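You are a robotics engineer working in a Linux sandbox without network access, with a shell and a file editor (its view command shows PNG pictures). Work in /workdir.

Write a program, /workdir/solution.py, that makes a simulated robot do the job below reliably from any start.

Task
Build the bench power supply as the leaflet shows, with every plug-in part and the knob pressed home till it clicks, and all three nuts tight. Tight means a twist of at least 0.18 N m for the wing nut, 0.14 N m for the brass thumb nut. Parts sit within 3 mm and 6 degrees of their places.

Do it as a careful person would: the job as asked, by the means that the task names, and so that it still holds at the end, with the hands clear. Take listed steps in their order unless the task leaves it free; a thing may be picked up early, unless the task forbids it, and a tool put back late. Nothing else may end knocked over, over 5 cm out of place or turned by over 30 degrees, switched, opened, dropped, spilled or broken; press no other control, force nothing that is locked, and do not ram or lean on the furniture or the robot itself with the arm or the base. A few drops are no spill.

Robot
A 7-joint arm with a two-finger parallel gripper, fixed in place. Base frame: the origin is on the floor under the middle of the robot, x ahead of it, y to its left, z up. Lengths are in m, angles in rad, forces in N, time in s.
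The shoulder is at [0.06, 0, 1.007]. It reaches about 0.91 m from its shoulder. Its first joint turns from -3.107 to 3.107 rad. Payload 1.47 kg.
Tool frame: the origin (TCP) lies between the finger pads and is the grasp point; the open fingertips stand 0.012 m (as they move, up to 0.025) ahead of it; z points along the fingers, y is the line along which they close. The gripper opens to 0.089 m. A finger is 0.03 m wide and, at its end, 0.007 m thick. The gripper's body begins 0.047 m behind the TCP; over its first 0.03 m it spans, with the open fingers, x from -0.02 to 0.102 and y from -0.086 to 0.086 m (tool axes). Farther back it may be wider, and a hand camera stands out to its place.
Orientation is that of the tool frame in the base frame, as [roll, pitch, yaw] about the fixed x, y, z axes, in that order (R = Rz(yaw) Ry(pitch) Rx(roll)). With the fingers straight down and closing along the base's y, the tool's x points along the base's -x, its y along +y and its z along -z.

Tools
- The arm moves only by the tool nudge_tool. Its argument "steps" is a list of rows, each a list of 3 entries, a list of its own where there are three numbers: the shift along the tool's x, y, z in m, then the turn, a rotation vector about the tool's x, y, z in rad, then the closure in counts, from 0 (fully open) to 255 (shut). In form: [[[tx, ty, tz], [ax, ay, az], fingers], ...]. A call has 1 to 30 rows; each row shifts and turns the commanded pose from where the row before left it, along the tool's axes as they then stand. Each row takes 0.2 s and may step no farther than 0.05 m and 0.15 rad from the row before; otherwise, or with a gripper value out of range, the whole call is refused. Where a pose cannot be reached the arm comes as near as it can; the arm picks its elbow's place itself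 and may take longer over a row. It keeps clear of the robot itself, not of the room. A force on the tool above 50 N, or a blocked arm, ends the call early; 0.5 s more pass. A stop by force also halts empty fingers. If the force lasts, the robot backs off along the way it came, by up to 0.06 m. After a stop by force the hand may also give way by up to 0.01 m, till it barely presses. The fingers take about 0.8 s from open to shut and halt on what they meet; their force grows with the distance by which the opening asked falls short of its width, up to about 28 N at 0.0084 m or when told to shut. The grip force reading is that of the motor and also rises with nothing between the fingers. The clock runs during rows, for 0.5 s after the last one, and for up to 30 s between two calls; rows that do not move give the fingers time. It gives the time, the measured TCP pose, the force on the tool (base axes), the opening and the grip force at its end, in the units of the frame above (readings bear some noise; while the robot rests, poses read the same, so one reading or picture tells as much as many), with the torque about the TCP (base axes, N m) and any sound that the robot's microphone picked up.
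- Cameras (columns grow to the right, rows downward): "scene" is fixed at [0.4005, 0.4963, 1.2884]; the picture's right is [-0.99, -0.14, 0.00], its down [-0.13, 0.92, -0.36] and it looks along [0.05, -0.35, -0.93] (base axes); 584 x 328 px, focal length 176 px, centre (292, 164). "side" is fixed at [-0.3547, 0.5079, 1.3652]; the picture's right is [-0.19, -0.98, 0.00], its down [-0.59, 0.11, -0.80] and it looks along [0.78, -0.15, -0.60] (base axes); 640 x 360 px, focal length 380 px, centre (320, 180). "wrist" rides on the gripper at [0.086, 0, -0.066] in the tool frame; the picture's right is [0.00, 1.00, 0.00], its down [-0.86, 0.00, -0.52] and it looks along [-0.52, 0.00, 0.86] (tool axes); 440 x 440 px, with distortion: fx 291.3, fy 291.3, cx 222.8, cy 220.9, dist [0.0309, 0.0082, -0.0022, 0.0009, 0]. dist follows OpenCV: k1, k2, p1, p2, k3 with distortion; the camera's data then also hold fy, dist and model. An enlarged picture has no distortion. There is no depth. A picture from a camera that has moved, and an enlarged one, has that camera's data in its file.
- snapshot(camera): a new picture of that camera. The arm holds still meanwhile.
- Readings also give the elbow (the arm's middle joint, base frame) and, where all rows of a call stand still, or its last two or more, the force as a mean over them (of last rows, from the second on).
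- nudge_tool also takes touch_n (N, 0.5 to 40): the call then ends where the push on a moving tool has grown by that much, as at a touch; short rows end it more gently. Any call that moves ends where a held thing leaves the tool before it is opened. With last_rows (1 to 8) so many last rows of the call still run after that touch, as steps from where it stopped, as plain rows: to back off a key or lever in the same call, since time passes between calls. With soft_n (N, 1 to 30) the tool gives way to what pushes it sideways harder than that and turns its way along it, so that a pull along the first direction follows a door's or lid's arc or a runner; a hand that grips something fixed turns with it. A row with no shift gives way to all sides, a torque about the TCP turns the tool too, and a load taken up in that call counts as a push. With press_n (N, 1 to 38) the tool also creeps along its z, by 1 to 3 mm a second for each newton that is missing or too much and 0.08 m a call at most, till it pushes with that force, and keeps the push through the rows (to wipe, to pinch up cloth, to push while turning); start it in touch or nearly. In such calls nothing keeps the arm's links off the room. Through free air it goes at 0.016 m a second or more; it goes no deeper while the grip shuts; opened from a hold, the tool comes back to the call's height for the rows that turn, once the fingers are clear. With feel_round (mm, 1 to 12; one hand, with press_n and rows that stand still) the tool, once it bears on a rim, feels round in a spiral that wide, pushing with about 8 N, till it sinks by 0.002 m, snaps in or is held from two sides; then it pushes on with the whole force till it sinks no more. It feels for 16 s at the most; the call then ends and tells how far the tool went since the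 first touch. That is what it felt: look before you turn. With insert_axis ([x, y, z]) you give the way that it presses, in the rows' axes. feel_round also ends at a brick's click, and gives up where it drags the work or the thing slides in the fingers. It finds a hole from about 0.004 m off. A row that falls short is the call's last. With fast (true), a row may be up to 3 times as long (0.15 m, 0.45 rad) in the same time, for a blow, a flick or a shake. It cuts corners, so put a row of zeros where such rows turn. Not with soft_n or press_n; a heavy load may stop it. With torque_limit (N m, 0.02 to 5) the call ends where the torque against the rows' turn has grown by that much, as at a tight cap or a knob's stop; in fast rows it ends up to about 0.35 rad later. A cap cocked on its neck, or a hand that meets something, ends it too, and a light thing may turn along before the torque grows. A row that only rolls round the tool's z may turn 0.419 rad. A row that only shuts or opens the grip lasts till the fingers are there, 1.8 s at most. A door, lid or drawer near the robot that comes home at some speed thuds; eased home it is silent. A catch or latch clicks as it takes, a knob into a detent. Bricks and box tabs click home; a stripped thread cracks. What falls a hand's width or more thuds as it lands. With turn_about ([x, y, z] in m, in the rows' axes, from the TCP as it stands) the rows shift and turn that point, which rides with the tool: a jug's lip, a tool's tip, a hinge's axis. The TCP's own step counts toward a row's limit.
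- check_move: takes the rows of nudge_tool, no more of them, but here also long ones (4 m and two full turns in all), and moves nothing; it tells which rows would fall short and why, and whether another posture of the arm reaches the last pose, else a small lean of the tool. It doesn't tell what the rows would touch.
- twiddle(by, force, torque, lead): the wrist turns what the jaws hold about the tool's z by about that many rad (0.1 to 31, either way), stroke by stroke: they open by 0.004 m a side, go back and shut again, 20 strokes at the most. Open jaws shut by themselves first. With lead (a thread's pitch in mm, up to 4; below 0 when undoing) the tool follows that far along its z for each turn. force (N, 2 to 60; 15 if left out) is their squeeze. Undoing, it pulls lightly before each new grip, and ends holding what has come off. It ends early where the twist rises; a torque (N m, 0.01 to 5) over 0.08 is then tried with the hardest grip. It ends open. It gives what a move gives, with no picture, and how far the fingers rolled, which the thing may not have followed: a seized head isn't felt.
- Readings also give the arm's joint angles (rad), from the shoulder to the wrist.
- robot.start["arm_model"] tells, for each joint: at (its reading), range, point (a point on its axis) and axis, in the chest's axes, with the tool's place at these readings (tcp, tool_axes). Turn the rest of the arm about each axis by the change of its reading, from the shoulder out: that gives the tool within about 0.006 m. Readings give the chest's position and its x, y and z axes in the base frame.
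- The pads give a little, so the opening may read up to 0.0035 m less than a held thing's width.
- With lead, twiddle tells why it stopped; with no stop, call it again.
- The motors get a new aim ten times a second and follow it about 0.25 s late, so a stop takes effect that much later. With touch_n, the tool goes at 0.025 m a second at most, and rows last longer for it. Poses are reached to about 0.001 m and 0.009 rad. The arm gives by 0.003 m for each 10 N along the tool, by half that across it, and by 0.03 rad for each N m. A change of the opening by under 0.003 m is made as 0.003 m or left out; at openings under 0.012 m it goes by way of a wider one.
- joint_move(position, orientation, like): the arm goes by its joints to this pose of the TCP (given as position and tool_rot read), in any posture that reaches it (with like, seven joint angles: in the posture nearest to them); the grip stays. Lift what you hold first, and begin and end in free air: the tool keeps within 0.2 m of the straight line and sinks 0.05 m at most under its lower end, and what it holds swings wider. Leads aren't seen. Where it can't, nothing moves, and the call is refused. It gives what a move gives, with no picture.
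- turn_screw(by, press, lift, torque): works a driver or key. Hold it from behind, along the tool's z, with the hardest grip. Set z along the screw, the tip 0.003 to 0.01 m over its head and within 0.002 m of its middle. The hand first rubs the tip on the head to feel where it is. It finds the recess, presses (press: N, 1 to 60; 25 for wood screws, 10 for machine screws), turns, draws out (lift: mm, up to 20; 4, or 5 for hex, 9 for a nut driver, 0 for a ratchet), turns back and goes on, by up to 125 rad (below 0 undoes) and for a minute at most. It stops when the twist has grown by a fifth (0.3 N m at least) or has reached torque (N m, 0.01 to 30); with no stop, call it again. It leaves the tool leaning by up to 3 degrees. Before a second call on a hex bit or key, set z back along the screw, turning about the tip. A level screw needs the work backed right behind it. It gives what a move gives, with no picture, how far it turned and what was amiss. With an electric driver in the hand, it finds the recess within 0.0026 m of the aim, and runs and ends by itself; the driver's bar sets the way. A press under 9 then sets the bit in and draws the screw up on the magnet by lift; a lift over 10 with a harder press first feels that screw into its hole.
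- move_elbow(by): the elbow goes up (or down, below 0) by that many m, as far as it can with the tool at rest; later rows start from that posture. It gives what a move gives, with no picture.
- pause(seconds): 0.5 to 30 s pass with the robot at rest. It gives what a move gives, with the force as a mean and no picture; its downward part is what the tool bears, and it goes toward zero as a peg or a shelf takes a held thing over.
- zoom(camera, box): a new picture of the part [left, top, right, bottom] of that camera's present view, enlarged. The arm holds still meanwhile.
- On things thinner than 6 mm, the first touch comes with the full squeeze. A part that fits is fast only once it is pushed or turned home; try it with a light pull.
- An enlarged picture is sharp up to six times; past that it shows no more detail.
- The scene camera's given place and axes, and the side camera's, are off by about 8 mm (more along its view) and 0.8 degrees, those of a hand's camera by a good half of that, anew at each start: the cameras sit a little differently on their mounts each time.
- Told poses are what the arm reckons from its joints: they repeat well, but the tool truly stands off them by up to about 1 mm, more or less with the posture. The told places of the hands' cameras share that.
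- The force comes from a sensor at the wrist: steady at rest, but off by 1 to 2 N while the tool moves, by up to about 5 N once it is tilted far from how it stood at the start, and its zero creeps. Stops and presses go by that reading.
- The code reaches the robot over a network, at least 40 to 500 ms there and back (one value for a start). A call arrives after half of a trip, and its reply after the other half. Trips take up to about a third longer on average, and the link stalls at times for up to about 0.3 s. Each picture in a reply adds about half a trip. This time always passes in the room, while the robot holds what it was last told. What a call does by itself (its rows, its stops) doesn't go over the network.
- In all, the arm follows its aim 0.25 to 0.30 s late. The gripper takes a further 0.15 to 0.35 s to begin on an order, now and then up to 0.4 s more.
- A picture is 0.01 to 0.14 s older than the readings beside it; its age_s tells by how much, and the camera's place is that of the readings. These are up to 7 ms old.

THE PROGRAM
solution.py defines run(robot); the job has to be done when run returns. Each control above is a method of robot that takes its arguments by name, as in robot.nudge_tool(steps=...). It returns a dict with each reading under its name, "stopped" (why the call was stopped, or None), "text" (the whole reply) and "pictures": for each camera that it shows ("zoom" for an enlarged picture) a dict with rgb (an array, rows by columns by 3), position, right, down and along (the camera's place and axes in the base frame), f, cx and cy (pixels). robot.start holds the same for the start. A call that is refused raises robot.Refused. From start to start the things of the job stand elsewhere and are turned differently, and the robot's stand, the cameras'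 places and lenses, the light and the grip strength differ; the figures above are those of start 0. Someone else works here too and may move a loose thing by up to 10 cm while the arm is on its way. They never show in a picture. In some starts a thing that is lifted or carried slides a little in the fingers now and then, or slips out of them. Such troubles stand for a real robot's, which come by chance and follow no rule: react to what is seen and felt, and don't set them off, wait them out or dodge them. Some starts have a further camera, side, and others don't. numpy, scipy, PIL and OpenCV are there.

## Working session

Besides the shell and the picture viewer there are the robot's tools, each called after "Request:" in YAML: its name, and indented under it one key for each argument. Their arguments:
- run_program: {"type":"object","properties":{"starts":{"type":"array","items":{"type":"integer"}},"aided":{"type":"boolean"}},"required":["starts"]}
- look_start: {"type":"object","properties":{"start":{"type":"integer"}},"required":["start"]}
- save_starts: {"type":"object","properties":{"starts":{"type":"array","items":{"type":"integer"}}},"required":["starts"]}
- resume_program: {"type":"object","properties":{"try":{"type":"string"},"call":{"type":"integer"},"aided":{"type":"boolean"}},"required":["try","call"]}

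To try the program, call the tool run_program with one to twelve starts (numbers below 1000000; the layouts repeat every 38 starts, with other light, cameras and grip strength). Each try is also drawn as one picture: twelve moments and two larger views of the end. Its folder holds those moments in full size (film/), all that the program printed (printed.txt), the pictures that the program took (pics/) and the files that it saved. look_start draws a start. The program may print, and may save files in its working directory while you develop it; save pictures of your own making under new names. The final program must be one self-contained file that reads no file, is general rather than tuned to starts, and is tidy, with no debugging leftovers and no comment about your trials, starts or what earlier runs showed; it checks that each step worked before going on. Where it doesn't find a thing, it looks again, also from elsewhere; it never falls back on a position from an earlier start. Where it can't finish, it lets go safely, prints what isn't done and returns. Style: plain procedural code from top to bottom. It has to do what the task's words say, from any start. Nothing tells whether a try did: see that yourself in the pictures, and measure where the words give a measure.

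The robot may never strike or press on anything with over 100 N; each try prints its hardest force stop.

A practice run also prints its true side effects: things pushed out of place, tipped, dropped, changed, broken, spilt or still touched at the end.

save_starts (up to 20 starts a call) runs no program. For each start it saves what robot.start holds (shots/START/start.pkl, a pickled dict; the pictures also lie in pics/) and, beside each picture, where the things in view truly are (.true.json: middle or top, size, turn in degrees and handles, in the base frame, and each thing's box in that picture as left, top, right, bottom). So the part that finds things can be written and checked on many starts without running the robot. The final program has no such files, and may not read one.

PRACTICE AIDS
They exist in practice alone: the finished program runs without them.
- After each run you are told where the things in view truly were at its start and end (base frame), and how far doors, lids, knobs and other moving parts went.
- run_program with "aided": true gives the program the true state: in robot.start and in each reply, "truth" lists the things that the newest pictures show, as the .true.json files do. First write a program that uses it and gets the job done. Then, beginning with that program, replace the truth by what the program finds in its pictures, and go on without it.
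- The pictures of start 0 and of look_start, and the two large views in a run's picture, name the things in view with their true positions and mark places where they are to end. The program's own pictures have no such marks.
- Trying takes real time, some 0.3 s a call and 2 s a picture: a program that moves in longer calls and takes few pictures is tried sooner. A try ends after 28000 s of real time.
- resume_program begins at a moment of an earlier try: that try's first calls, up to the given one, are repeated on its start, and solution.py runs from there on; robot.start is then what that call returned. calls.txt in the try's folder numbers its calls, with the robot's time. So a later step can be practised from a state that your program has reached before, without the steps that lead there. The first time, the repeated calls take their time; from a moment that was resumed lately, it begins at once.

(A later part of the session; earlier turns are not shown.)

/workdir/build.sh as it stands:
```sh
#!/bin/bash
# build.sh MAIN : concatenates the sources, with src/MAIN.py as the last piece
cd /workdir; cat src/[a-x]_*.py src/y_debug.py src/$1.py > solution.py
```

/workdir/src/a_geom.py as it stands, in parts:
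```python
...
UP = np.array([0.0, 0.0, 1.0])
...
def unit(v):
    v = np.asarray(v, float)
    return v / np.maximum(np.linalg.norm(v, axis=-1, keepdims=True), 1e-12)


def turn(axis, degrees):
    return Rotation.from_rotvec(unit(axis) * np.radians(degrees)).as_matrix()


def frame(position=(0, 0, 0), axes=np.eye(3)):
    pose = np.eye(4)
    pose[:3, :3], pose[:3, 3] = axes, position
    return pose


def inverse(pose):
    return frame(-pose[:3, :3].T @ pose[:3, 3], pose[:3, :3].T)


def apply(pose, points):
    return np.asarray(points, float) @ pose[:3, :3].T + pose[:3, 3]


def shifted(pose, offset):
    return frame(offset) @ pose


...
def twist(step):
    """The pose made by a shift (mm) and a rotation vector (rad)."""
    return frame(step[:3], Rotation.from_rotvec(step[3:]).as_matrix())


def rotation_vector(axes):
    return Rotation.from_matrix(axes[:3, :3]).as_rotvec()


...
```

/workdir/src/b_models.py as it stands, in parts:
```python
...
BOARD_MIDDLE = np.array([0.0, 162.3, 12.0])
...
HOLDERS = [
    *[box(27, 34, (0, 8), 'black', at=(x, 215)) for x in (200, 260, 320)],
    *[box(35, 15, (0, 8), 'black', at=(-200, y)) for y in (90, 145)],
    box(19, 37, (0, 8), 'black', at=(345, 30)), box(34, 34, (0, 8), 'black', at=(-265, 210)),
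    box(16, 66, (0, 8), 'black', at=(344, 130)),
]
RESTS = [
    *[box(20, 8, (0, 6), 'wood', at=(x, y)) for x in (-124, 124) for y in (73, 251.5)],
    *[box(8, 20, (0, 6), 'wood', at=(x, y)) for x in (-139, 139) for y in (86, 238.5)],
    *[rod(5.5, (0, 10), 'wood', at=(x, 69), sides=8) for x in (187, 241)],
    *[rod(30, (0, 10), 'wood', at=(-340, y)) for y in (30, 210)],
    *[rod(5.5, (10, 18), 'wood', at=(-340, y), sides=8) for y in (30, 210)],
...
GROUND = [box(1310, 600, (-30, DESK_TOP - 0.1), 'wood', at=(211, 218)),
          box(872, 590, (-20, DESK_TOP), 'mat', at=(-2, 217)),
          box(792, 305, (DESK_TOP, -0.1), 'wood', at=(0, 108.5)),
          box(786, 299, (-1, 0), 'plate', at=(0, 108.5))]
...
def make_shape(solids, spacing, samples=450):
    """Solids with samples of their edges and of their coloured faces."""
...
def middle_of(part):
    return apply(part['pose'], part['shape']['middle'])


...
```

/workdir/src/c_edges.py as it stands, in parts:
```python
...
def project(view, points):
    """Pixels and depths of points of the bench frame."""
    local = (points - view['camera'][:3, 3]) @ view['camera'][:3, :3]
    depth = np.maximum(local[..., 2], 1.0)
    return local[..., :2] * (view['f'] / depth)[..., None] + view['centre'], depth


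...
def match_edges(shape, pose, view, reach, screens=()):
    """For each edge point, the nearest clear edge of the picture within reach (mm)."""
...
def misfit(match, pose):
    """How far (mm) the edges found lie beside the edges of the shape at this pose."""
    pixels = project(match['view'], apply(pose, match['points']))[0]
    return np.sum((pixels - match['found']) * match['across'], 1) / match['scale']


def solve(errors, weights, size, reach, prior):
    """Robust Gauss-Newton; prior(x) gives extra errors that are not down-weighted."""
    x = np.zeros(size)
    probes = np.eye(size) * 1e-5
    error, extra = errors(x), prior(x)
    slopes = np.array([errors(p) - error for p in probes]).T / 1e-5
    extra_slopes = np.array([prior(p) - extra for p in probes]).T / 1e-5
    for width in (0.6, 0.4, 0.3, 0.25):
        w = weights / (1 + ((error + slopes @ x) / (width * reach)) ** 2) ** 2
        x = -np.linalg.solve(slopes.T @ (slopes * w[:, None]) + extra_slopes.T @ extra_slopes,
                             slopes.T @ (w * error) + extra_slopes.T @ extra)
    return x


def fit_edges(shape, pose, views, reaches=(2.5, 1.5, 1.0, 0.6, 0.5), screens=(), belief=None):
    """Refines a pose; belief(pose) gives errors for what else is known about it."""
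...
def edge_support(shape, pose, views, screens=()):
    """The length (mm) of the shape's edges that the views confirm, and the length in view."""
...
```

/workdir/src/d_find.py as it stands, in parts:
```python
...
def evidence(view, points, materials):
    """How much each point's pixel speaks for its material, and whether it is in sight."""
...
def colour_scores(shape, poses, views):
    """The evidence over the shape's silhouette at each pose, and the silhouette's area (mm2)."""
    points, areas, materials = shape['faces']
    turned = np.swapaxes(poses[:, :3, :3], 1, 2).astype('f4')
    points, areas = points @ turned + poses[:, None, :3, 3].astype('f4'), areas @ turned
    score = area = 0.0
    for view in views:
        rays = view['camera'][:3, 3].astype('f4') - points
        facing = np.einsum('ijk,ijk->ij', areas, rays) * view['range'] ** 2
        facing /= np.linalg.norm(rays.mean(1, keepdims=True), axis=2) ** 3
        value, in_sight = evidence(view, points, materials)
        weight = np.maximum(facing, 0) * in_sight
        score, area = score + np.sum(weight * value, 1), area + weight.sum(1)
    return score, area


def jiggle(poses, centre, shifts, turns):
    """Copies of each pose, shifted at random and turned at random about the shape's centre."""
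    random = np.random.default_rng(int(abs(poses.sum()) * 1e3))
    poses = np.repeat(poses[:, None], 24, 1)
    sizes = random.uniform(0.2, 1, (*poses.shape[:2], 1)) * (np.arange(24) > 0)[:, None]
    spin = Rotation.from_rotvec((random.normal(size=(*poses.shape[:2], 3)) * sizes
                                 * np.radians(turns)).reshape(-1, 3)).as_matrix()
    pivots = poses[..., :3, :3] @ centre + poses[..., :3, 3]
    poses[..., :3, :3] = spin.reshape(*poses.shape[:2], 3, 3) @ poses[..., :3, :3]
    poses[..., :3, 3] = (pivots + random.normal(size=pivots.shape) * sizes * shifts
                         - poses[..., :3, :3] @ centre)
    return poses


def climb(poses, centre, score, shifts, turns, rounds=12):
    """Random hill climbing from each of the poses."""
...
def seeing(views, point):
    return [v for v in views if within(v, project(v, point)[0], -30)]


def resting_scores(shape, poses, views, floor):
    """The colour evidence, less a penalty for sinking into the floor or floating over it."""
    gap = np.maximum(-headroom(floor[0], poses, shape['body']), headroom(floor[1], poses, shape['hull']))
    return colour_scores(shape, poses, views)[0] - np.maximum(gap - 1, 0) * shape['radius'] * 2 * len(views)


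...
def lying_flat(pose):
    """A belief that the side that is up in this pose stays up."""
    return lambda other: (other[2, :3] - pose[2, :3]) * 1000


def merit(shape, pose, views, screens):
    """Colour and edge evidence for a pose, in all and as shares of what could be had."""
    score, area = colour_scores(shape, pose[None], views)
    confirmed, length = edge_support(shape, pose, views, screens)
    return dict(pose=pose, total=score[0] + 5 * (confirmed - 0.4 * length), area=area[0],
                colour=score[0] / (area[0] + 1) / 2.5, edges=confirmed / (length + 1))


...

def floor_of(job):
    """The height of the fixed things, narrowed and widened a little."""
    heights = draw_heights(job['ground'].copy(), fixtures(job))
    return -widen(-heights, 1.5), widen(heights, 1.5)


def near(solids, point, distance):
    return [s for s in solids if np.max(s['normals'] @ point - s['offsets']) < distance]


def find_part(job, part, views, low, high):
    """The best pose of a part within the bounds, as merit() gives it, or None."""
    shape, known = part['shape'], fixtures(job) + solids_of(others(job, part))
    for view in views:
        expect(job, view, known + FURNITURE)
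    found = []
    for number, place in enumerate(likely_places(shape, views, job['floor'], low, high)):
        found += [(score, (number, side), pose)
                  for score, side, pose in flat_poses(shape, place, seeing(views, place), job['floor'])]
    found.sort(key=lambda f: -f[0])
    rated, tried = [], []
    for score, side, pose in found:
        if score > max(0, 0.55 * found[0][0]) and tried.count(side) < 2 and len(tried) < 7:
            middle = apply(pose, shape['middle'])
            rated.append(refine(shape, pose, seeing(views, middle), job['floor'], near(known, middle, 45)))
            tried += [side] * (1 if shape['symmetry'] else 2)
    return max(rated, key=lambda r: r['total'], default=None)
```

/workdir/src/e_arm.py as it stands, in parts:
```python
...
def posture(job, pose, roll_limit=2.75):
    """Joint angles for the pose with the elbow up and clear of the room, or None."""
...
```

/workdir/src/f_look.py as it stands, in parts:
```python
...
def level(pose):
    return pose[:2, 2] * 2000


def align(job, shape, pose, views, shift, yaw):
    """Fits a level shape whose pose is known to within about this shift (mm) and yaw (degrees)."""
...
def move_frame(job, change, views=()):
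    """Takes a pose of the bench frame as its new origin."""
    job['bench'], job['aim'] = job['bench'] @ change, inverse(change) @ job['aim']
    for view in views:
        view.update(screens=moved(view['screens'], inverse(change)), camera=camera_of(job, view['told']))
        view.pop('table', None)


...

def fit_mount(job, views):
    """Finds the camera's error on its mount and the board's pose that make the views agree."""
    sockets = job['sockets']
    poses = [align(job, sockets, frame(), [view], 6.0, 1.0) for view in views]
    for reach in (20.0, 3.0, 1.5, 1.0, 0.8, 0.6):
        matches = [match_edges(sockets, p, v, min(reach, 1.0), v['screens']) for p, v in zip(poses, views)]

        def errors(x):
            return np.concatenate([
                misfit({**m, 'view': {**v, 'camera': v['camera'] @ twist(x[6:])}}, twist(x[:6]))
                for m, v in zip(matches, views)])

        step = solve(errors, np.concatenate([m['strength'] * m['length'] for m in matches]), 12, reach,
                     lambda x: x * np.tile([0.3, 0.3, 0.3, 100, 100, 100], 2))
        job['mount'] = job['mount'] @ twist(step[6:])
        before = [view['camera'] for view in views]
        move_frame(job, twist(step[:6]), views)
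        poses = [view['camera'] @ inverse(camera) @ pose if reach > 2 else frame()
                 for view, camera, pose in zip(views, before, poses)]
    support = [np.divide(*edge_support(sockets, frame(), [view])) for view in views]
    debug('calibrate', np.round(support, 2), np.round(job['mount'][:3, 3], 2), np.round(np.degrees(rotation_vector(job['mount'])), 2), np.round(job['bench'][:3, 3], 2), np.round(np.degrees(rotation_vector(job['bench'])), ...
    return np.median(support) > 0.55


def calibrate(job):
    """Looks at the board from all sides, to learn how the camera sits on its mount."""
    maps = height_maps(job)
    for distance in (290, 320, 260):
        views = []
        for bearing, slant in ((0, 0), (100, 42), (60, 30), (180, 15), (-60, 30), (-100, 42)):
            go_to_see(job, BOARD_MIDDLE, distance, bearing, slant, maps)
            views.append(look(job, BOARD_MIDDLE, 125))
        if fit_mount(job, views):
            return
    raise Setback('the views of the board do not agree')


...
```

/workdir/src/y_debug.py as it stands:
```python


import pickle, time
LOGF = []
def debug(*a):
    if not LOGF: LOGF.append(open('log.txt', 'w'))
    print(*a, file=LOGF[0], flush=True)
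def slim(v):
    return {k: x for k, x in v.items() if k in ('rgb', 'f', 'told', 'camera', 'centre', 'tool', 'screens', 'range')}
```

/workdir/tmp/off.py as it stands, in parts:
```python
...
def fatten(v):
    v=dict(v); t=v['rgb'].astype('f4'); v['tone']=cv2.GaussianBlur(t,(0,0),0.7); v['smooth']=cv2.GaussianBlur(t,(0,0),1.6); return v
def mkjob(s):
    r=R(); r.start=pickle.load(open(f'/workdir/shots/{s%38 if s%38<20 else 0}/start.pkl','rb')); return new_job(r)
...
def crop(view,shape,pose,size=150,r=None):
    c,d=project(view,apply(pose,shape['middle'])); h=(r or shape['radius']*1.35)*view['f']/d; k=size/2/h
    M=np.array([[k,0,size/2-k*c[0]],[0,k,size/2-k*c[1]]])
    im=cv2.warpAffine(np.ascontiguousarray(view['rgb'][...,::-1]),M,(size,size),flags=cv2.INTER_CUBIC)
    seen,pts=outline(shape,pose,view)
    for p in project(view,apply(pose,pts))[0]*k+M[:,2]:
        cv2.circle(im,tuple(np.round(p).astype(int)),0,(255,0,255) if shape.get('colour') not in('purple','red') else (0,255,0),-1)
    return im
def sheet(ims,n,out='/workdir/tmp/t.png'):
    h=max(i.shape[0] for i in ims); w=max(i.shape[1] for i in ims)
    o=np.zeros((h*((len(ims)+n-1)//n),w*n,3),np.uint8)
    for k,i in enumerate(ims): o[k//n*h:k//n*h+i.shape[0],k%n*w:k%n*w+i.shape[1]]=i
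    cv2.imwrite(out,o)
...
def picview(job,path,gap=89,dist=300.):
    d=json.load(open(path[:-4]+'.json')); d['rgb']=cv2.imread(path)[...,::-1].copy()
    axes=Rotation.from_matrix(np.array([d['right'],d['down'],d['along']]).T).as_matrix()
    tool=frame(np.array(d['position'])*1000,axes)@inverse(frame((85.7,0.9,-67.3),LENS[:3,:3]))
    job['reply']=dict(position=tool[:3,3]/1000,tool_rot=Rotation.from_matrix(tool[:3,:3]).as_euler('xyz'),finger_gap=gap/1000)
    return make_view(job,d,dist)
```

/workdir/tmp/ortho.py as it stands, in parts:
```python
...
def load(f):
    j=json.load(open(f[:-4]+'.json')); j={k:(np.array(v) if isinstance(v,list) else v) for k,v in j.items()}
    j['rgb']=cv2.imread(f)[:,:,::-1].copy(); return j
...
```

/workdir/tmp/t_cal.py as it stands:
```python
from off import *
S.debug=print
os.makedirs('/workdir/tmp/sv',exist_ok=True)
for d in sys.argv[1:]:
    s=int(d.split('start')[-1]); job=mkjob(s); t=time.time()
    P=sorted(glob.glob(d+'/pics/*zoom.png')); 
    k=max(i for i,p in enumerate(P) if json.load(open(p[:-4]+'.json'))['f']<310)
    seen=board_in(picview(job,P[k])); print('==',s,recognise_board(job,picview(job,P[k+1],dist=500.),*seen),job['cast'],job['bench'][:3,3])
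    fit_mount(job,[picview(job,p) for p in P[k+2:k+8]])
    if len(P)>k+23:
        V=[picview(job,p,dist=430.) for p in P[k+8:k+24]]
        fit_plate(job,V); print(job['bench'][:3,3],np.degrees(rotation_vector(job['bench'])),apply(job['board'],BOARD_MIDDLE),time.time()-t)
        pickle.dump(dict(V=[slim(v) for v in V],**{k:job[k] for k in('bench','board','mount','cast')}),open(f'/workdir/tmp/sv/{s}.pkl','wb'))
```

View /workdir/tmp/t.png

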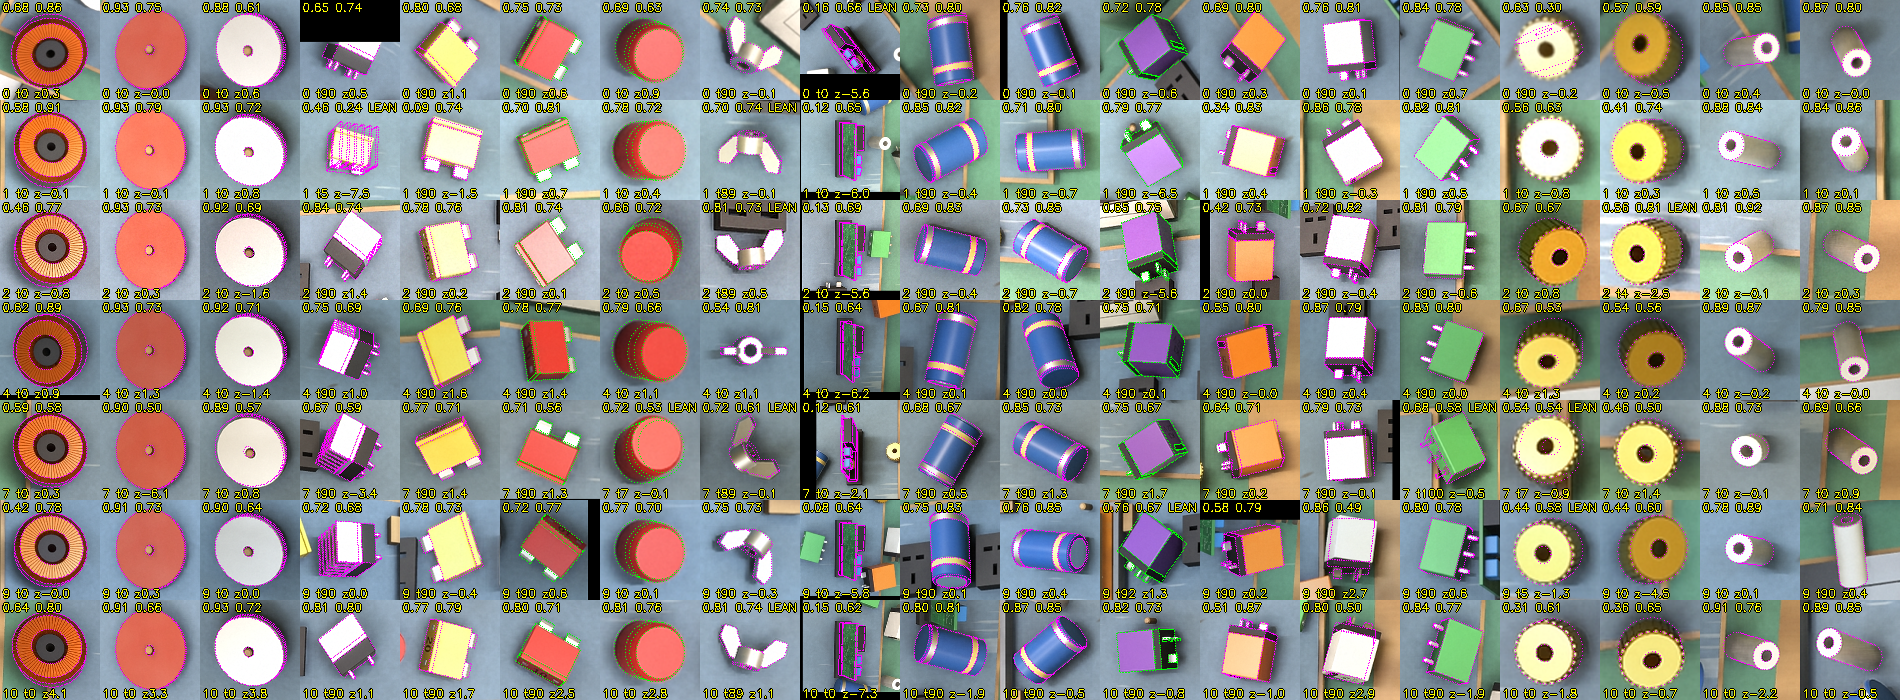

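```bash
cd /workdir && python3 - <<'E'
s=open('/workdir/src/f_look.py').read()
s=s.replace("lambda x: x * np.tile([0.3, 0.3, 0.3, 100, 100, 100], 2))","lambda x: np.r_[x * np.tile([0.2, 0.2, 0.2, 60, 60, 60], 2),\n                                     20 * level(job['bench'] @ twist(x[:6]))])")
open('/workdir/src/f_look.py','w').write(s)
E
./build.sh z_survey; cd tmp; export OMP_NUM_THREADS=1 OPENBLAS_NUM_THREADS=1; (python3 t_cal.py ../runs/009_start0 ../runs/010_start{1,2,3,4,5} | grep -v board > a.txt &  python3 t_cal.py ../runs/010_start{6,7,8,9,10} | grep -v board > b.txt; wait; cat a.txt b.txt); cat > t_dbg.py <<'E'
from off import *
s=int(sys.argv[1]); k=int(sys.argv[2]); job=mkjob(s); D=pickle.load(open(f'sv/{s}.pkl','rb')); job.update(D); job['floor']=floor_of(job); V=[fatten(v) for v in D['V']]
for p,q in zip(job['parts'],pickle.load(open(f'sv/{s}_poses.pkl','rb'))): p['pose']=q
p=job['parts'][k]; sh=p['shape']; left=middle_of(p)[0]<0
for i in sys.argv[3:]: job['parts'][int(i)]['pose']=None
views,lo,hi=(V[:8],(-445,-85),(-100,290)) if left else (V[8:],(100,-85),(520,290))
o1,o2,o3=S.likely_places,S.flat_poses,S.refine; ims=[]
def a(*x): r=o1(*x); print('places',r); return r
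def b(*x): r=o2(*x); print([(int(q[0]),q[1]) for q in r]); return r
def c(*x):
    r=o3(*x); print({k:v for k,v in r.items() if k!='pose'},r['pose'][2,:3],r['pose'][:3,3]); m=apply(r['pose'],sh['middle'])
    for v in sorted(x[2],key=lambda v:np.abs(project(v,m)[0]-220).max())[:2]: ims.append(crop(v,sh,r['pose'],200))
    return r
S.likely_places,S.flat_poses,S.refine=a,b,c
find_part(job,p,views,lo,hi); sheet(ims,8,f't_{s}.png')
E
python3 t_dbg.py 1 6 12 13 3 17; python3 t_dbg.py 9 10;  python3 t_dbg.py 0 18; python3 -c "
import cv2,numpy as np; cv2.imwrite('t.png',np.vstack([cv2.imread(f't_{s}.png') for s in (1,9,0)]))"
```

```text
== 0 True [1.02 1.   0.98] [321.12 225.26 755.29]
calibrate [0.71 0.7  0.77 0.74 0.81 0.72] [-0.32 -1.    5.44] [ 0.37  0.19 -0.02] [325.64 225.96 750.92] [  0.    -0.   -44.73]
plate [-0.74  0.13  0.14] [-0.01  0.02 -0.27] 0.68
[325.2  226.57 751.07] [  0.     0.02 -45.  ] [ -0.02 162.17  11.87] 12.034493446350098
== 1 True [1.   1.   0.94] [256.08 296.83 744.41]
calibrate [0.64 0.8  0.8  0.78 0.5  0.75] [ 0.75  3.3  -5.48] [ 0.31 -0.27  0.14] [254.25 296.6  751.34] [  0.    -0.   -44.89]
plate [-0.68  0.23  0.21] [ 0.   -0.01 -0.07] 0.86
[253.93 297.25 751.56] [ -0.    -0.01 -44.95] [  0.49 162.07  11.78] 12.668201684951782
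== 2 True [1.06 1.   0.95] [289.23 329.84 748.78]
calibrate [0.66 0.84 0.79 0.85 0.87 0.8 ] [-4.17  0.04 -1.32] [ 0.26  0.61 -0.23] [290.54 331.12 751.3 ] [ -0.   -0.  -44.6]
plate [-0.87  0.79  1.42] [ 0.    0.03 -0.4 ] 0.62
[290.47 332.3  752.73] [  0.01   0.03 -45.  ] [ -0.26 161.51  10.57] 11.898956060409546
== 3 True [1.   1.   0.93] [361.9  265.79 764.14]
calibrate [0.75 0.81 0.84 0.81 0.9  0.84] [ 5.02 -1.95 12.46] [-0.59 -0.07  0.09] [359.24 260.88 751.72] [ -0.     0.   -45.22]
== 4 True [0.98 1.   0.97] [341.95 -72.27 752.37]
calibrate [0.72 0.82 0.85 0.79 0.87 0.81] [-0.1   1.2   3.86] [-0.3   0.07 -0.32] [338.3  -71.17 751.17] [ -0.    -0.   -89.76]
plate [-1.16  0.16  0.38] [-0.01 -0.   -0.23] 0.66
[338.45 -70.01 751.56] [ -0.01   0.   -89.99] [  0.5  162.14  11.63] 12.494340181350708
== 5 True [1.02 1.   0.94] [323.08 302.11 747.16]
calibrate [0.73 0.78 0.8  0.75 0.85 0.78] [ 3.33 -1.93 -4.71] [-0.52 -0.09  0.7 ] [324.06 297.85 751.72] [  0.    -0.   -45.28]
== 6 True [1.02 1.   0.95] [287.09 -21.25 740.24]
calibrate [0.69 0.84 0.88 0.59 0.88 0.76] [-4.66 -2.9  -9.82] [ 0.13  0.56 -0.18] [289.76 -20.42 751.32] [  0.     0.   -89.46]
== 7 True [1.05 1.   0.92] [343.64 -72.16 748.89]
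calibrate [0.59 0.82 0.86 0.61 0.89 0.81] [-3.36  1.77 -2.87] [-0.04  0.5  -0.17] [339.19 -73.41 751.56] [ -0.     0.   -88.95]
plate [-2.79  0.69 -0.66] [-0.    0.   -1.12] 0.46
[339.82 -70.61 750.9 ] [  0.     0.   -90.07] [ -0.36 161.64  12.66] 12.505222797393799
== 8 True [0.95 1.   0.97] [433.11 267.8  754.86]
calibrate [0.56 0.75 0.78 0.76 0.79 0.73] [-0.98 -0.58  0.54] [-0.54  1.09 -0.95] [431.82 259.74 751.05] [  0.    -0.   -44.27]
== 9 True [0.97 1.   1.  ] [361.88 329.27 755.4 ]
calibrate [0.68 0.82 0.86 0.81 0.87 0.75] [-2.2  -0.35  4.42] [ 0.02 -0.17  0.03] [358.25 332.27 751.12] [  0.     0.   -45.25]
plate [ 1.23 -0.41  0.34] [ 0.   -0.    0.25] 0.7
[358.82 331.11 751.46] [  0.  -0. -45.] [ -0.53 162.72  11.65] 14.15862226486206
== 10 True [1.02 1.   0.98] [252.1  364.37 751.76]
calibrate [0.77 0.59 0.86 0.83 0.87 0.58] [-0.81 -4.32  1.16] [-0.02  0.04 -0.05] [253.65 368.77 751.35] [ -0.     0.   -45.39]
plate [ 1.83 -0.57 -0.31] [-0.    0.01  0.45] 0.59
[254.53 367.06 751.03] [  0.     0.01 -44.94] [ -0.56 162.88  12.31] 12.703304052352905
places [[-207.    -19.     13.38]
 [-271.    119.     13.38]
 [-445.    -85.      2.38]
 [-357.    -85.      2.38]]
[(2892, 0), (2660, 0), (2750, 0), (2973, 0), (8, 1), (-476, 1), (-220, 1), (-82, 1), (2786, 2), (728, 2), (2373, 3), (1023, 3)]
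[(6552, 0), (6028, 0), (5899, 0), (5676, 0), (-6458, 1), (-5042, 1), (-6559, 1), (-5685, 1), (368, 2), (-305, 2), (-3428, 2), (2381, 3), (1992, 3)]
[(271, 0), (262, 0), (189, 0), (177, 0), (-832, 1), (-894, 1), (-925, 1), (-956, 1), (155, 2), (43, 2), (306, 3)]
[(687, 0), (683, 0), (637, 0), (732, 0), (-1195, 1), (-985, 1), (-804, 1), (-498, 1), (766, 2), (989, 3)]
{'total': np.float64(3696.00761818773), 'area': np.float32(5909.022), 'colour': np.float32(0.42306876), 'edges': np.float64(0.27141778590766485), 'flat': True} [ 0. -0.  1.] [-271.83  120.55   -1.  ]
{'total': np.float64(3244.1889768040724), 'area': np.float32(5689.8296), 'colour': np.float32(0.42913646), 'edges': np.float64(0.24810710414665046), 'flat': False} [-0.01  0.04  1.  ] [-270.55  120.33   -0.77]
places [[418.   139.     2.14]]
[(3206, 0), (3228, 0), (3046, 0), (3110, 0), (-1032, 1), (-1033, 1), (-1209, 1), (-1258, 1), (4461, 2), (2916, 2), (2643, 2), (5023, 3), (3211, 3), (3129, 3), (3147, 3), (4290, 4), (3112, 4), (4903, 5), (3183, 5), (3111, 5), (3170, 5)]
{'total': np.float64(5185.041050592901), 'area': np.float32(2409.1887), 'colour': np.float32(0.8605137), 'edges': np.float64(0.5095290410721466), 'flat': False} [0.99 0.14 0.03] [415.34 119.16   4.39]
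{'total': np.float64(5223.942654167808), 'area': np.float32(2336.9956), 'colour': np.float32(0.84511864), 'edges': np.float64(0.5011527457068315), 'flat': True} [-1.  0. -0.] [415.88 118.74   2.34]
{'total': np.float64(4660.356979429531), 'area': np.float32(2040.3016), 'colour': np.float32(0.85139143), 'edges': np.float64(0.5193370044793237), 'flat': True} [ 0.  1. -0.] [414.6  118.88   2.69]
{'total': np.float64(5159.620007962311), 'area': np.float32(2537.686), 'colour': np.float32(0.818378), 'edges': np.float64(0.4865543209691484), 'flat': False} [-0.56 -0.83 -0.01] [414.28 118.81   5.28]
{'total': np.float64(3625.651004752973), 'area': np.float32(2348.7578), 'colour': np.float32(0.64852107), 'edges': np.float64(0.41480843844163773), 'flat': False} [ 0.67 -0.01  0.74] [404.35 139.69  -7.04]
{'total': np.float64(4023.5370705204996), 'area': np.float32(2367.768), 'colour': np.float32(0.62328625), 'edges': np.float64(0.5893991711922903), 'flat': False} [ 0.87 -0.04  0.49] [433.62 135.29  -2.75]
{'total': np.float64(3611.0824393742782), 'area': np.float32(2310.3918), 'colour': np.float32(0.6900913), 'edges': np.float64(0.35198953908364294), 'flat': False} [ 0.39 -0.01  0.92] [415.12 130.1   -7.44]
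places [[296.    -3.     5.96]]
[(1825, 0), (1967, 1), (2314, 2), (2274, 2), (2160, 2), (2185, 2)]
{'total': np.float64(2008.5896169179046), 'area': np.float32(1372.9105), 'colour': np.float32(0.6341145), 'edges': np.float64(0.3245989220918133), 'flat': True} [0. 1. 0.] [294.02 -10.81   9.15]
{'total': np.float64(1638.8637861144202), 'area': np.float32(1670.4595), 'colour': np.float32(0.447644), 'edges': np.float64(0.36186379958628506), 'flat': False} [ 0.02  0.08 -1.  ] [296.79  -3.04  14.34]
{'total': np.float64(1885.960250757449), 'area': np.float32(1684.0774), 'colour': np.float32(0.3907559), 'edges': np.float64(0.5040982635676962), 'flat': True} [-0. -0.  1.] [296.96  -3.16  -0.7 ]
```

View /workdir/tmp/t.png

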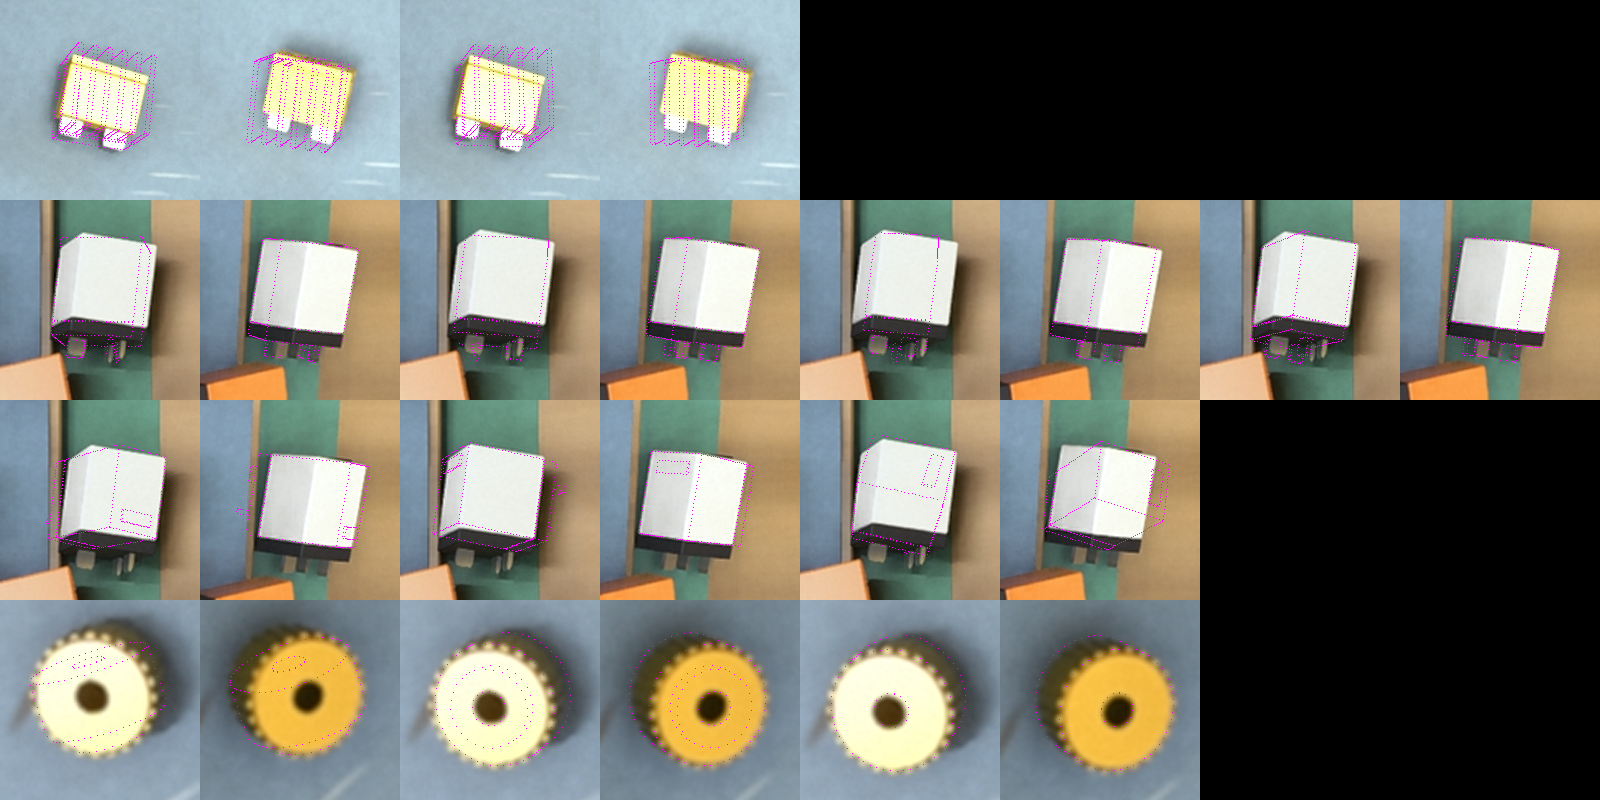

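```bash
cd /workdir/tmp; cat > t_reg.py <<'E'
from off import *
H=make_shape(HOLDERS+GROUND[2:3]+RESTS[:8],2.0,500)
for s in (7,10,2,1,9):
    job=mkjob(s); D=pickle.load(open(f'sv/{s}.pkl','rb')); job.update(D); V=[fatten(v) for v in D['V']]; o=[]
    H=make_shape(HOLDERS,2.0,500)
    for v in V:
        ax=v['camera'][:3,2]
        p=fit_edges(H,frame(),[v],(2,1.5,1,.7),belief=lambda q:np.r_[rotation_vector(q)*1e5,q[2,3]*100]); c,l=edge_support(H,p,[v])
        o.append('%4.1f,%4.1f(%.1f)'%(*p[:2,3],c/(l+1)) if l>100 else '      -       ')
    print(s,'L',' '.join(o[:4]),'|',' '.join(o[4:8]));print('  R',' '.join(o[8:12]),'|',' '.join(o[12:]))
    print('   told drift', [float(np.round(np.abs(V[i]['told']-V[i+3]['told'])[:3,3].max(),2)) for i in (0,4,8,12)])
E
python3 t_reg.py
```

```text
7 L       -              -         0.7, 0.0(0.9) -0.1, 0.1(0.6) |       -         0.7, 1.1(0.7)  1.3, 1.8(0.9)  0.8, 1.5(0.5)
  R       -        -0.3,-0.1(0.4)  0.0,-0.0(0.7)  0.5, 0.0(0.5) |  0.3,-0.1(0.7)  0.3, 0.1(0.5)  0.2,-0.1(0.6) -0.2, 0.2(0.6)
   told drift [0.2, 0.3, 0.1, 0.1]
10 L       -              -        -1.3,-0.1(1.0) -0.5, 0.0(0.8) |       -        -0.1, 0.2(1.0) -1.0,-0.3(1.0) -0.1,-0.2(0.8)
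  R       -         0.2, 0.6(0.8) -1.1,-0.2(0.7)  0.2, 0.2(0.6) | -1.6,-0.6(0.8) -0.1, 0.4(0.7) -1.5,-0.5(0.8)  0.1,-0.2(0.7)
   told drift [0.4, 0.2, 0.1, 0.2]
2 L       -              -         0.6,-0.0(1.0) -0.0,-0.0(0.8) |       -        -0.0,-0.0(1.0)  0.6, 0.4(1.0)  0.2, 0.4(0.8)
  R       -        -0.9,-0.4(0.6)  0.0, 0.2(0.8) -0.8,-0.4(0.6) |  0.5, 0.1(0.7) -0.5,-0.2(0.7)  0.6, 0.1(0.8) -0.3, 0.1(0.7)
   told drift [0.8, 0.4, 0.4, 0.4]
1 L       -              -         0.2, 0.1(1.0)  0.2, 0.0(1.0) |       -        -0.0,-0.1(0.9)  0.1, 0.0(0.9)  0.0, 0.0(1.0)
  R       -        -0.1, 0.1(0.9)  0.2, 0.0(0.8)  0.1, 0.1(0.6) | -0.2,-0.0(1.0) -0.1,-0.2(0.9)  0.0,-0.1(0.9) -0.0,-0.1(0.9)
   told drift [0.1, 0.1, 0.4, 0.1]
9 L       -              -        -0.8, 0.0(1.0) -0.2, 0.0(0.9) |       -         0.3,-0.1(1.0) -0.4,-0.4(0.8)  0.0,-0.3(0.8)
  R       -         0.0, 0.3(0.8) -0.9, 0.3(0.7)  0.1, 0.1(0.6) | -0.7,-0.0(0.9)  0.1, 0.1(0.8) -0.8,-0.0(0.9)  0.1,-0.1(0.8)
   told drift [0.4, 0.1, 0.0, 0.0]
```

```bash
cd /workdir/tmp; cat > t_cal3.py <<'E'
from off import *
S.debug=print
for d in sys.argv[1:]:
    s=int(d.split('start')[-1]); job=mkjob(s); D=pickle.load(open(f'sv/{s}.pkl','rb')); job.update(D); job['bench']=job['bench']@job['board']; job['board']=frame()
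    P=sorted(glob.glob(d+'/pics/*zoom.png')); 
    k=max(i for i,p in enumerate(P) if json.load(open(p[:-4]+'.json'))['f']<310)
    V=[picview(job,p) for p in P[k+2:k+8]]
    for v in V:
        p=fit_edges(job['sockets'],frame(),[v],(1.5,1,1,.7,.5)); cam=inverse(v['camera'])@inverse(p)@v['camera']
        print(s,apply(p,BOARD_MIDDLE)-BOARD_MIDDLE,np.degrees(rotation_vector(p)),'cam',cam[:3,3],np.degrees(rotation_vector(cam)),'%.2f'%np.divide(*edge_support(job['sockets'],p,[v])))
E
python3 t_cal3.py ../runs/010_start7 ../runs/010_start10 ../runs/010_start2; sed -n 1,20p ../runs/010_start7/calls.txt
```

```text
7 [-0.55  0.12  0.09] [-0.03 -0.62 -0.11] cam [ 3.7  -0.36  0.05] [-0.07 -0.6  -0.2 ] 0.79
7 [ 0.21 -0.08  0.02] [-0.24 -0.02 -0.01] cam [-0.87 -0.05 -0.15] [0.02 0.16 0.18] 0.85
7 [-0.01  0.09  0.07] [ 0.03 -0.04  0.03] cam [0.22 0.05 0.11] [ 0.01 -0.05 -0.01] 0.87
7 [-0.9   0.01 -0.07] [ 0.04 -0.85 -0.26] cam [ 5.3  -1.04 -0.13] [-0.18 -0.86 -0.16] 0.83
7 [0.19 0.08 0.23] [-0.22 -0.16  0.01] cam [ 1.19 -0.34  0.24] [-0.07 -0.21 -0.15] 0.89
7 [ 0.11 -0.16  0.11] [-0.11 -0.18 -0.  ] cam [ 0.05 -1.03  0.03] [-0.21 -0.03 -0.04] 0.83
10 [-0.08  0.16 -0.16] [-0.04 -0.07 -0.02] cam [ 0.32  0.48 -0.09] [ 0.06 -0.05 -0.03] 0.81
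10 [ 0.45 -0.49 -0.64] [ 0.28 -0.13  0.1 ] cam [ 1.75  1.48 -0.45] [ 0.23 -0.21 -0.09] 0.86
10 [-0.09 -0.    0.1 ] [-0.09 -0.08  0.03] cam [-0.17  0.51  0.2 ] [0.1  0.03 0.06] 0.87
10 [ 0.21 -0.07  0.12] [-0.02  0.28  0.07] cam [-1.63 -0.31  0.1 ] [-0.04  0.28  0.04] 0.86
10 [-0.11 -0.23 -0.27] [-0.27  0.13  0.01] cam [ 0.4   1.36 -0.17] [ 0.28 -0.09 -0.05] 0.89
10 [-0.21  0.54  0.36] [-0.23  0.27  0.02] cam [1.45 1.02 0.27] [ 0.28 -0.16 -0.15] 0.88
2 [-0.41  0.21  0.19] [ 0.09 -0.44 -0.05] cam [2.63 0.07 0.22] [-0.03 -0.43 -0.11] 0.81
2 [-0.31 -0.21  0.47] [-0.1   0.07  0.03] cam [-0.09 -0.61  0.51] [-0.1   0.03  0.08] 0.86
2 [-0.04  0.36  0.3 ] [-0.08  0.1   0.02] cam [-0.76 -0.38  0.3 ] [-0.07  0.08  0.08] 0.89
2 [-0.11  0.01 -0.13] [ 0.13 -0.3  -0.09] cam [ 1.75 -0.48 -0.19] [-0.1  -0.32 -0.05] 0.85
2 [0.19 0.19 0.38] [-0.17 -0.17  0.01] cam [ 1.1  -0.18  0.45] [-0.03 -0.19 -0.14] 0.90
2 [ 0.01 -0.25  0.03] [-0.28 -0.11  0.09] cam [ 1.08 -0.61 -0.04] [-0.12 -0.24 -0.16] 0.84
1 4.2 s joint_move
2 4.5 s zoom
3 4.9 s zoom
4 7.3 s joint_move
5 7.6 s zoom
6 10.1 s joint_move
7 10.3 s zoom
8 11.9 s joint_move
9 12.2 s zoom
10 14.7 s joint_move
11 15.0 s zoom
12 17.5 s joint_move
13 17.7 s zoom
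14 19.3 s joint_move
15 19.6 s zoom
16 22.8 s joint_move
17 23.3 s zoom
18 23.8 s zoom
19 24.2 s zoom
20 24.6 s zoom
```

```bash
cd /workdir && python3 - <<'E'
s=open('/workdir/src/f_look.py').read()
old=s[s.index("def fit_mount"):s.index("def calibrate")]
new='''def fit_mount(job, views):
    """Finds the camera's error on its mount and the board's pose that make the views agree.
    Each view may also be shifted a little, as the arm's own error differs with its posture."""
    sockets = job['sockets']
    poses = [align(job, sockets, frame(), [view], 6.0, 1.0) for view in views]
    stiffness = np.r_[[0.2] * 3, [60] * 3, [0.2] * 3, [60] * 3, [2.0] * 3 * len(views)]
    for reach in (20.0, 3.0, 1.5, 1.0, 0.8):
        matches = [match_edges(sockets, p, v, min(reach, 1.0), v['screens']) for p, v in zip(poses, views)]

        def placed(x):
            return [v['camera'] @ inverse(twist(x[6:12])) @ inverse(v['camera']) @ shifted(twist(x[:6]), s)
                    for v, s in zip(views, x[12:].reshape(-1, 3))]

        step = solve(lambda x: np.concatenate([misfit(m, p) for m, p in zip(matches, placed(x))]),
                     np.concatenate([m['strength'] * m['length'] for m in matches]), len(stiffness), reach,
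                     lambda x: np.r_[x * stiffness, 20 * level(job['bench'] @ twist(x[:6]))])
        job['mount'] = job['mount'] @ twist(step[6:12])
        move_frame(job, twist(step[:6]), views)
        poses = [frame(shift) for shift in step[12:].reshape(-1, 3)]
    support = [np.divide(*edge_support(sockets, pose, [view])) for pose, view in zip(poses, views)]
    debug('calibrate', np.round(support, 2), np.round(job['mount'][:3, 3], 2), np.round(np.degrees(rotation_vector(job['mount'])), 2), np.round(job['bench'][:3, 3], 2), np.round(np.degrees(rotation_vector(job['bench'])), 2), np.round(np.linalg.norm(step[12:].reshape(-1, 3), axis=1), 2))
    return np.median(support) > 0.6 and np.median(np.abs(step[12:])) < 1.0


'''
s=s.replace(old,new)
open('/workdir/src/f_look.py','w').write(s)

s=open('/workdir/src/c_edges.py').read()
s=s.replace("""    for width in (0.6, 0.4, 0.3, 0.25):""","""    for width in (1.0, 0.6, 0.4, 0.3, 0.25):""")
open('/workdir/src/c_edges.py','w').write(s)
E
./build.sh z_survey; cd tmp; export OMP_NUM_THREADS=1 OPENBLAS_NUM_THREADS=1; (python3 t_cal.py ../runs/009_start0 ../runs/010_start{1,2,3,4,5} | grep -v -e board -e == > a.txt &  python3 t_cal.py ../runs/010_start{6,7,8,9,10} | grep -v -e board -e == > b.txt; wait; cat a.txt b.txt); python3 t_reg.py | grep -v told
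```

```text
calibrate [0.72 0.74 0.78 0.74 0.82 0.75] [-0.48 -0.85  5.41] [ 0.39  0.23 -0.11] [325.76 225.81 750.94] [  0.    -0.   -44.65] [0.16 0.18 0.12 0.11 0.18 0.15]
plate [-1.17  0.23  0.05] [-0.    0.01 -0.36] 0.64
[325.1 226.8 751. ] [  0.     0.01 -45.01] [  0.14 162.07  11.96] 13.931934595108032
calibrate [0.74 0.82 0.85 0.79 0.85 0.77] [ 1.34  3.06 -5.01] [ 0.29 -0.36  0.33] [254.2  297.15 751.01] [  0.     0.   -45.07] [0.24 0.18 0.34 0.21 0.78 0.72]
plate [ 0.19 -0.25  0.42] [ 0.01 -0.01  0.13] 0.81
[254.15 296.84 751.43] [  0.    -0.01 -44.94] [  0.18 162.55  11.57] 13.161011934280396
calibrate [0.8  0.86 0.89 0.85 0.9  0.83] [-3.19 -0.38 -1.14] [ 0.19  0.38 -0.03] [289.98 331.78 751.26] [ -0.     0.   -44.87] [0.34 0.33 0.3  0.25 0.2  0.27]
plate [-0.61  0.2   1.81] [-0.01  0.01 -0.14] 0.72
[289.69 332.35 753.07] [ -0.     0.02 -45.01] [  0.2  162.1   10.22] 11.463700532913208
calibrate [0.77 0.83 0.86 0.81 0.91 0.85] [ 4.87 -1.67 12.42] [-0.54 -0.02 -0.09] [359.58 260.52 751.77] [  0.    -0.   -45.05] [0.19 0.14 0.14 0.25 0.07 0.08]
calibrate [0.76 0.82 0.85 0.81 0.87 0.81] [0.66 1.26 3.82] [-0.29 -0.1  -0.14] [338.34 -70.47 751.16] [ -0.   0. -90.] [0.2  0.08 0.05 0.2  0.19 0.13]
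plate [-0.61 -0.02  0.52] [0.   0.02 0.02] 0.71
[338.32 -69.86 751.69] [  0.02   0.02 -89.98] [  0.66 162.32  11.47] 13.049268245697021
calibrate [0.76 0.78 0.8  0.77 0.85 0.8 ] [ 2.75 -2.03 -4.73] [-0.54  0.05  0.48] [324.58 297.35 751.73] [  0.    -0.   -45.03] [0.17 0.15 0.16 0.19 0.14 0.14]
calibrate [0.83 0.85 0.88 0.83 0.9  0.83] [-4.13 -3.83 -9.13] [ 0.06  0.48 -0.13] [289.92 -20.   750.55] [ -0.     0.   -89.56] [0.41 0.14 0.23 0.73 0.39 0.38]
calibrate [0.78 0.85 0.86 0.83 0.89 0.82] [-1.16  1.38 -2.77] [-0.1   0.02  0.38] [339.2  -71.18 751.5 ] [ -0.    -0.   -89.68] [0.25 0.27 0.28 0.54 0.3  0.26]
plate [-0.73 -0.08 -0.9 ] [-0.   -0.01 -0.3 ] 0.59
[339.11 -70.46 750.61] [ -0.01  -0.   -89.98] [ -0.14 162.38  12.9 ] 13.406868696212769
calibrate [0.72 0.77 0.8  0.77 0.85 0.78] [ 0.52 -0.51  0.55] [-0.53  0.76 -0.59] [430.81 260.74 751.02] [  0.    -0.   -44.75] [0.51 0.15 0.21 0.2  0.17 0.42]
calibrate [0.77 0.83 0.87 0.82 0.89 0.82] [-2.34  0.1   4.32] [ 0.09 -0.11 -0.21] [358.78 331.77 751.25] [  0.     0.   -45.01] [0.3  0.13 0.31 0.21 0.13 0.4 ]
plate [ 0.06 -0.16  0.41] [ 0.   -0.   -0.01] 0.83
[358.7  331.62 751.66] [  0.    -0.   -45.02] [ -0.09 162.46  11.58] 13.100918769836426
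calibrate [0.8  0.86 0.86 0.86 0.89 0.87] [-0.75 -3.2   1.07] [ 0.18  0.12 -0.4 ] [254.43 367.91 751.5 ] [ -0.     0.   -45.03] [0.19 0.54 0.27 0.34 0.29 0.57]
plate [ 0.1   0.1  -0.57] [0.01 0.02 0.04] 0.78
[254.56 367.91 750.92] [  0.02   0.01 -44.99] [  0.02 162.21  12.54] 12.24468994140625
7 L       -              -         0.2, 0.0(1.0) -0.5, 0.1(0.8) |       -        -0.4,-1.1(0.7)  0.6, 1.9(0.9) -0.2,-0.0(0.4)
  R       -         0.3,-0.1(0.5)  0.2,-0.1(0.6)  0.4, 0.1(0.5) |  0.5,-0.3(0.9) -0.5,-0.0(0.8)  0.5,-0.2(0.8) -0.4, 0.2(0.8)
10 L       -              -        -0.5,-0.0(1.0) -0.5, 0.0(0.9) |       -        -0.0, 0.0(1.0) -0.0,-0.1(1.0)  0.0,-0.0(1.0)
  R       -         0.1, 0.5(0.8)  0.2,-0.1(0.8)  0.2, 0.5(0.6) | -0.2,-0.5(1.0) -0.0,-0.0(0.9) -0.1,-0.4(0.9)  0.1,-0.1(0.9)
2 L       -              -         0.6,-0.0(1.0)  0.5, 0.0(0.9) |       -         0.4,-0.1(1.0)  0.4, 0.3(1.0)  0.5, 0.2(0.9)
  R       -        -0.2,-0.1(0.7)  0.0, 0.6(0.8) -0.2,-0.3(0.6) |  0.1, 0.6(0.9) -0.1,-0.1(0.8)  0.1, 0.6(0.8) -0.3, 0.3(0.8)
1 L       -              -        -0.2,-0.0(1.0)  0.1,-0.1(1.0) |       -         0.1,-0.0(0.9) -0.3,-0.0(0.9) -0.0,-0.0(0.9)
  R       -         0.0, 0.3(0.8) -0.3, 0.1(0.8)  0.1, 0.1(0.7) | -0.6, 0.0(0.9)  0.0,-0.0(0.9) -0.4,-0.0(0.9) -0.0,-0.1(0.9)
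9 L       -              -        -0.2, 0.1(1.0) -0.2, 0.1(1.0) |       -         0.2,-0.3(1.0)  0.1,-0.2(0.8)  0.2,-0.2(0.9)
  R       -         0.0, 0.1(0.8) -0.1, 0.3(0.7)  0.1, 0.1(0.6) | -0.0, 0.1(1.0)  0.0,-0.1(0.9) -0.1, 0.0(0.9)  0.0,-0.1(0.9)
```

```bash
cd /workdir && python3 - <<'E'
s=open('/workdir/src/f_look.py').read()
s=s.replace("for reach in (20.0, 3.0, 1.5, 1.0, 0.8):","for reach in (20.0, 3.0, 2.0, 2.0, 1.5, 1.0, 0.8):")
open('/workdir/src/f_look.py','w').write(s)
s=open('/workdir/src/d_find.py').read()
old=s[s.index("    score = area = 0.0"):s.index("def jiggle")]
new='''    score = area = count = 0.0
    for view in views:
        rays = view['camera'][:3, 3].astype('f4') - points
        facing = np.einsum('ijk,ijk->ij', areas, rays) * view['range'] ** 2
        facing /= np.linalg.norm(rays.mean(1, keepdims=True), axis=2) ** 3
        value, in_sight = evidence(view, points, materials)
        weight = np.maximum(facing, 0) * in_sight
        score, area, count = score + weight * value, area + weight, count + in_sight
    count = np.maximum(count, 1)
    return np.sum(score / count, 1), np.sum(area / count, 1)


'''
s=s.replace(old,new).replace("* shape['radius'] * 2 * len(views)","* shape['radius'] * 2")
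old=s[s.index("def merit"):s.index("def floor_of")]
new='''def merit(shape, pose, views, screens, flat=True):
    """Colour and edge evidence for a pose, as shares of what could be had, and in all."""
    score, area = np.ravel(colour_scores(shape, pose[None], views))
    confirmed, length = edge_support(shape, pose, views, screens)
    colour, edges = score / (area + 1) / 2.5, confirmed / (length + 1)
    return dict(pose=pose, area=area, colour=colour, edges=edges, flat=flat,
                total=area ** 0.6 * (colour + 0.3) * (edges if flat else edges - 0.045))


def refine(shape, start, views, floor, screens, flat):
    """The pose that a rough one leads to, lying flat or leaning."""
    def score(poses):
        return resting_scores(shape, poses, views, floor)

    pose = climb(start[None], shape['middle'], score, 2.0, (0, 0, 4) if flat else 5, 7)[0][0]
    pose = fit_edges(shape, pose, views, (1.8, 1.2, 0.9, 0.7) if flat else (3, 2.2, 1.6, 1.2, 0.9, 0.7),
                     screens, lying_flat(start) if flat else None)
    return merit(shape, pose, views, screens, flat)


def leanings(shape, pose):
    """The pose, tipped by a good bit in each of four ways."""
    middle = apply(pose, shape['middle'])
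    along = unit(pose[:3, 2] * [1, 1, 0] if abs(pose[2, 2]) < 0.7 else pose[:3, 0] * [1, 1, 0])
    return [frame(middle, turn(axis, angle)) @ frame(-middle) @ pose
            for axis in (along, np.cross(UP, along)) for angle in (-24, 24)]


'''
s=s.replace(old,new)
old=s[s.index("    rated, tried = [], []"):]
new='''    chosen, tried = [], []
    for score, side, pose in found:
        if score > max(0, 0.5 * found[0][0]) and tried.count(side) < 2 and len(tried) < 9:
            chosen.append(pose)
            tried += [side] * (1 if shape['symmetry'] else 2)

    def rate(pose, flat):
        middle = apply(pose, shape['middle'])
        return refine(shape, pose, seeing(views, middle), job['floor'], near(known, middle, 45), flat)

    rated = sorted((rate(pose, True) for pose in chosen), key=lambda r: -r['total'])
    for first in rated[:4]:
        if first['total'] > 0.7 * rated[0]['total']:
            tipped = leanings(shape, first['pose']) if rated[0]['edges'] < 0.68 else []
            rated += [rate(pose, False) for pose in (first['pose'], *tipped)]
    return max(rated, key=lambda r: r['total'], default=None)
'''
s=s.replace(old,new)
open('/workdir/src/d_find.py','w').write(s)
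E
./build.sh z_survey; cd tmp; cat > runfind.sh <<'E'
export OMP_NUM_THREADS=1 OPENBLAS_NUM_THREADS=1
python3 t_find.py $1 & python3 t_find.py $2; wait
set -- $(echo $1 | cut -d' ' -f1) $(echo $2 | cut -d' ' -f1)
python3 -c "
import cv2,numpy as np; cv2.imwrite('t.png',np.vstack([cv2.imread('t_$1.png'),cv2.imread('t_$2.png')]))"
E
bash runfind.sh "0 1 2 4" "7 9 10"
```

```text
7 24.086684942245483
9 20.923150777816772
10 19.331507205963135
0 19.583683729171753
1 20.738340616226196
2 20.391037702560425
4 18.435283422470093
```

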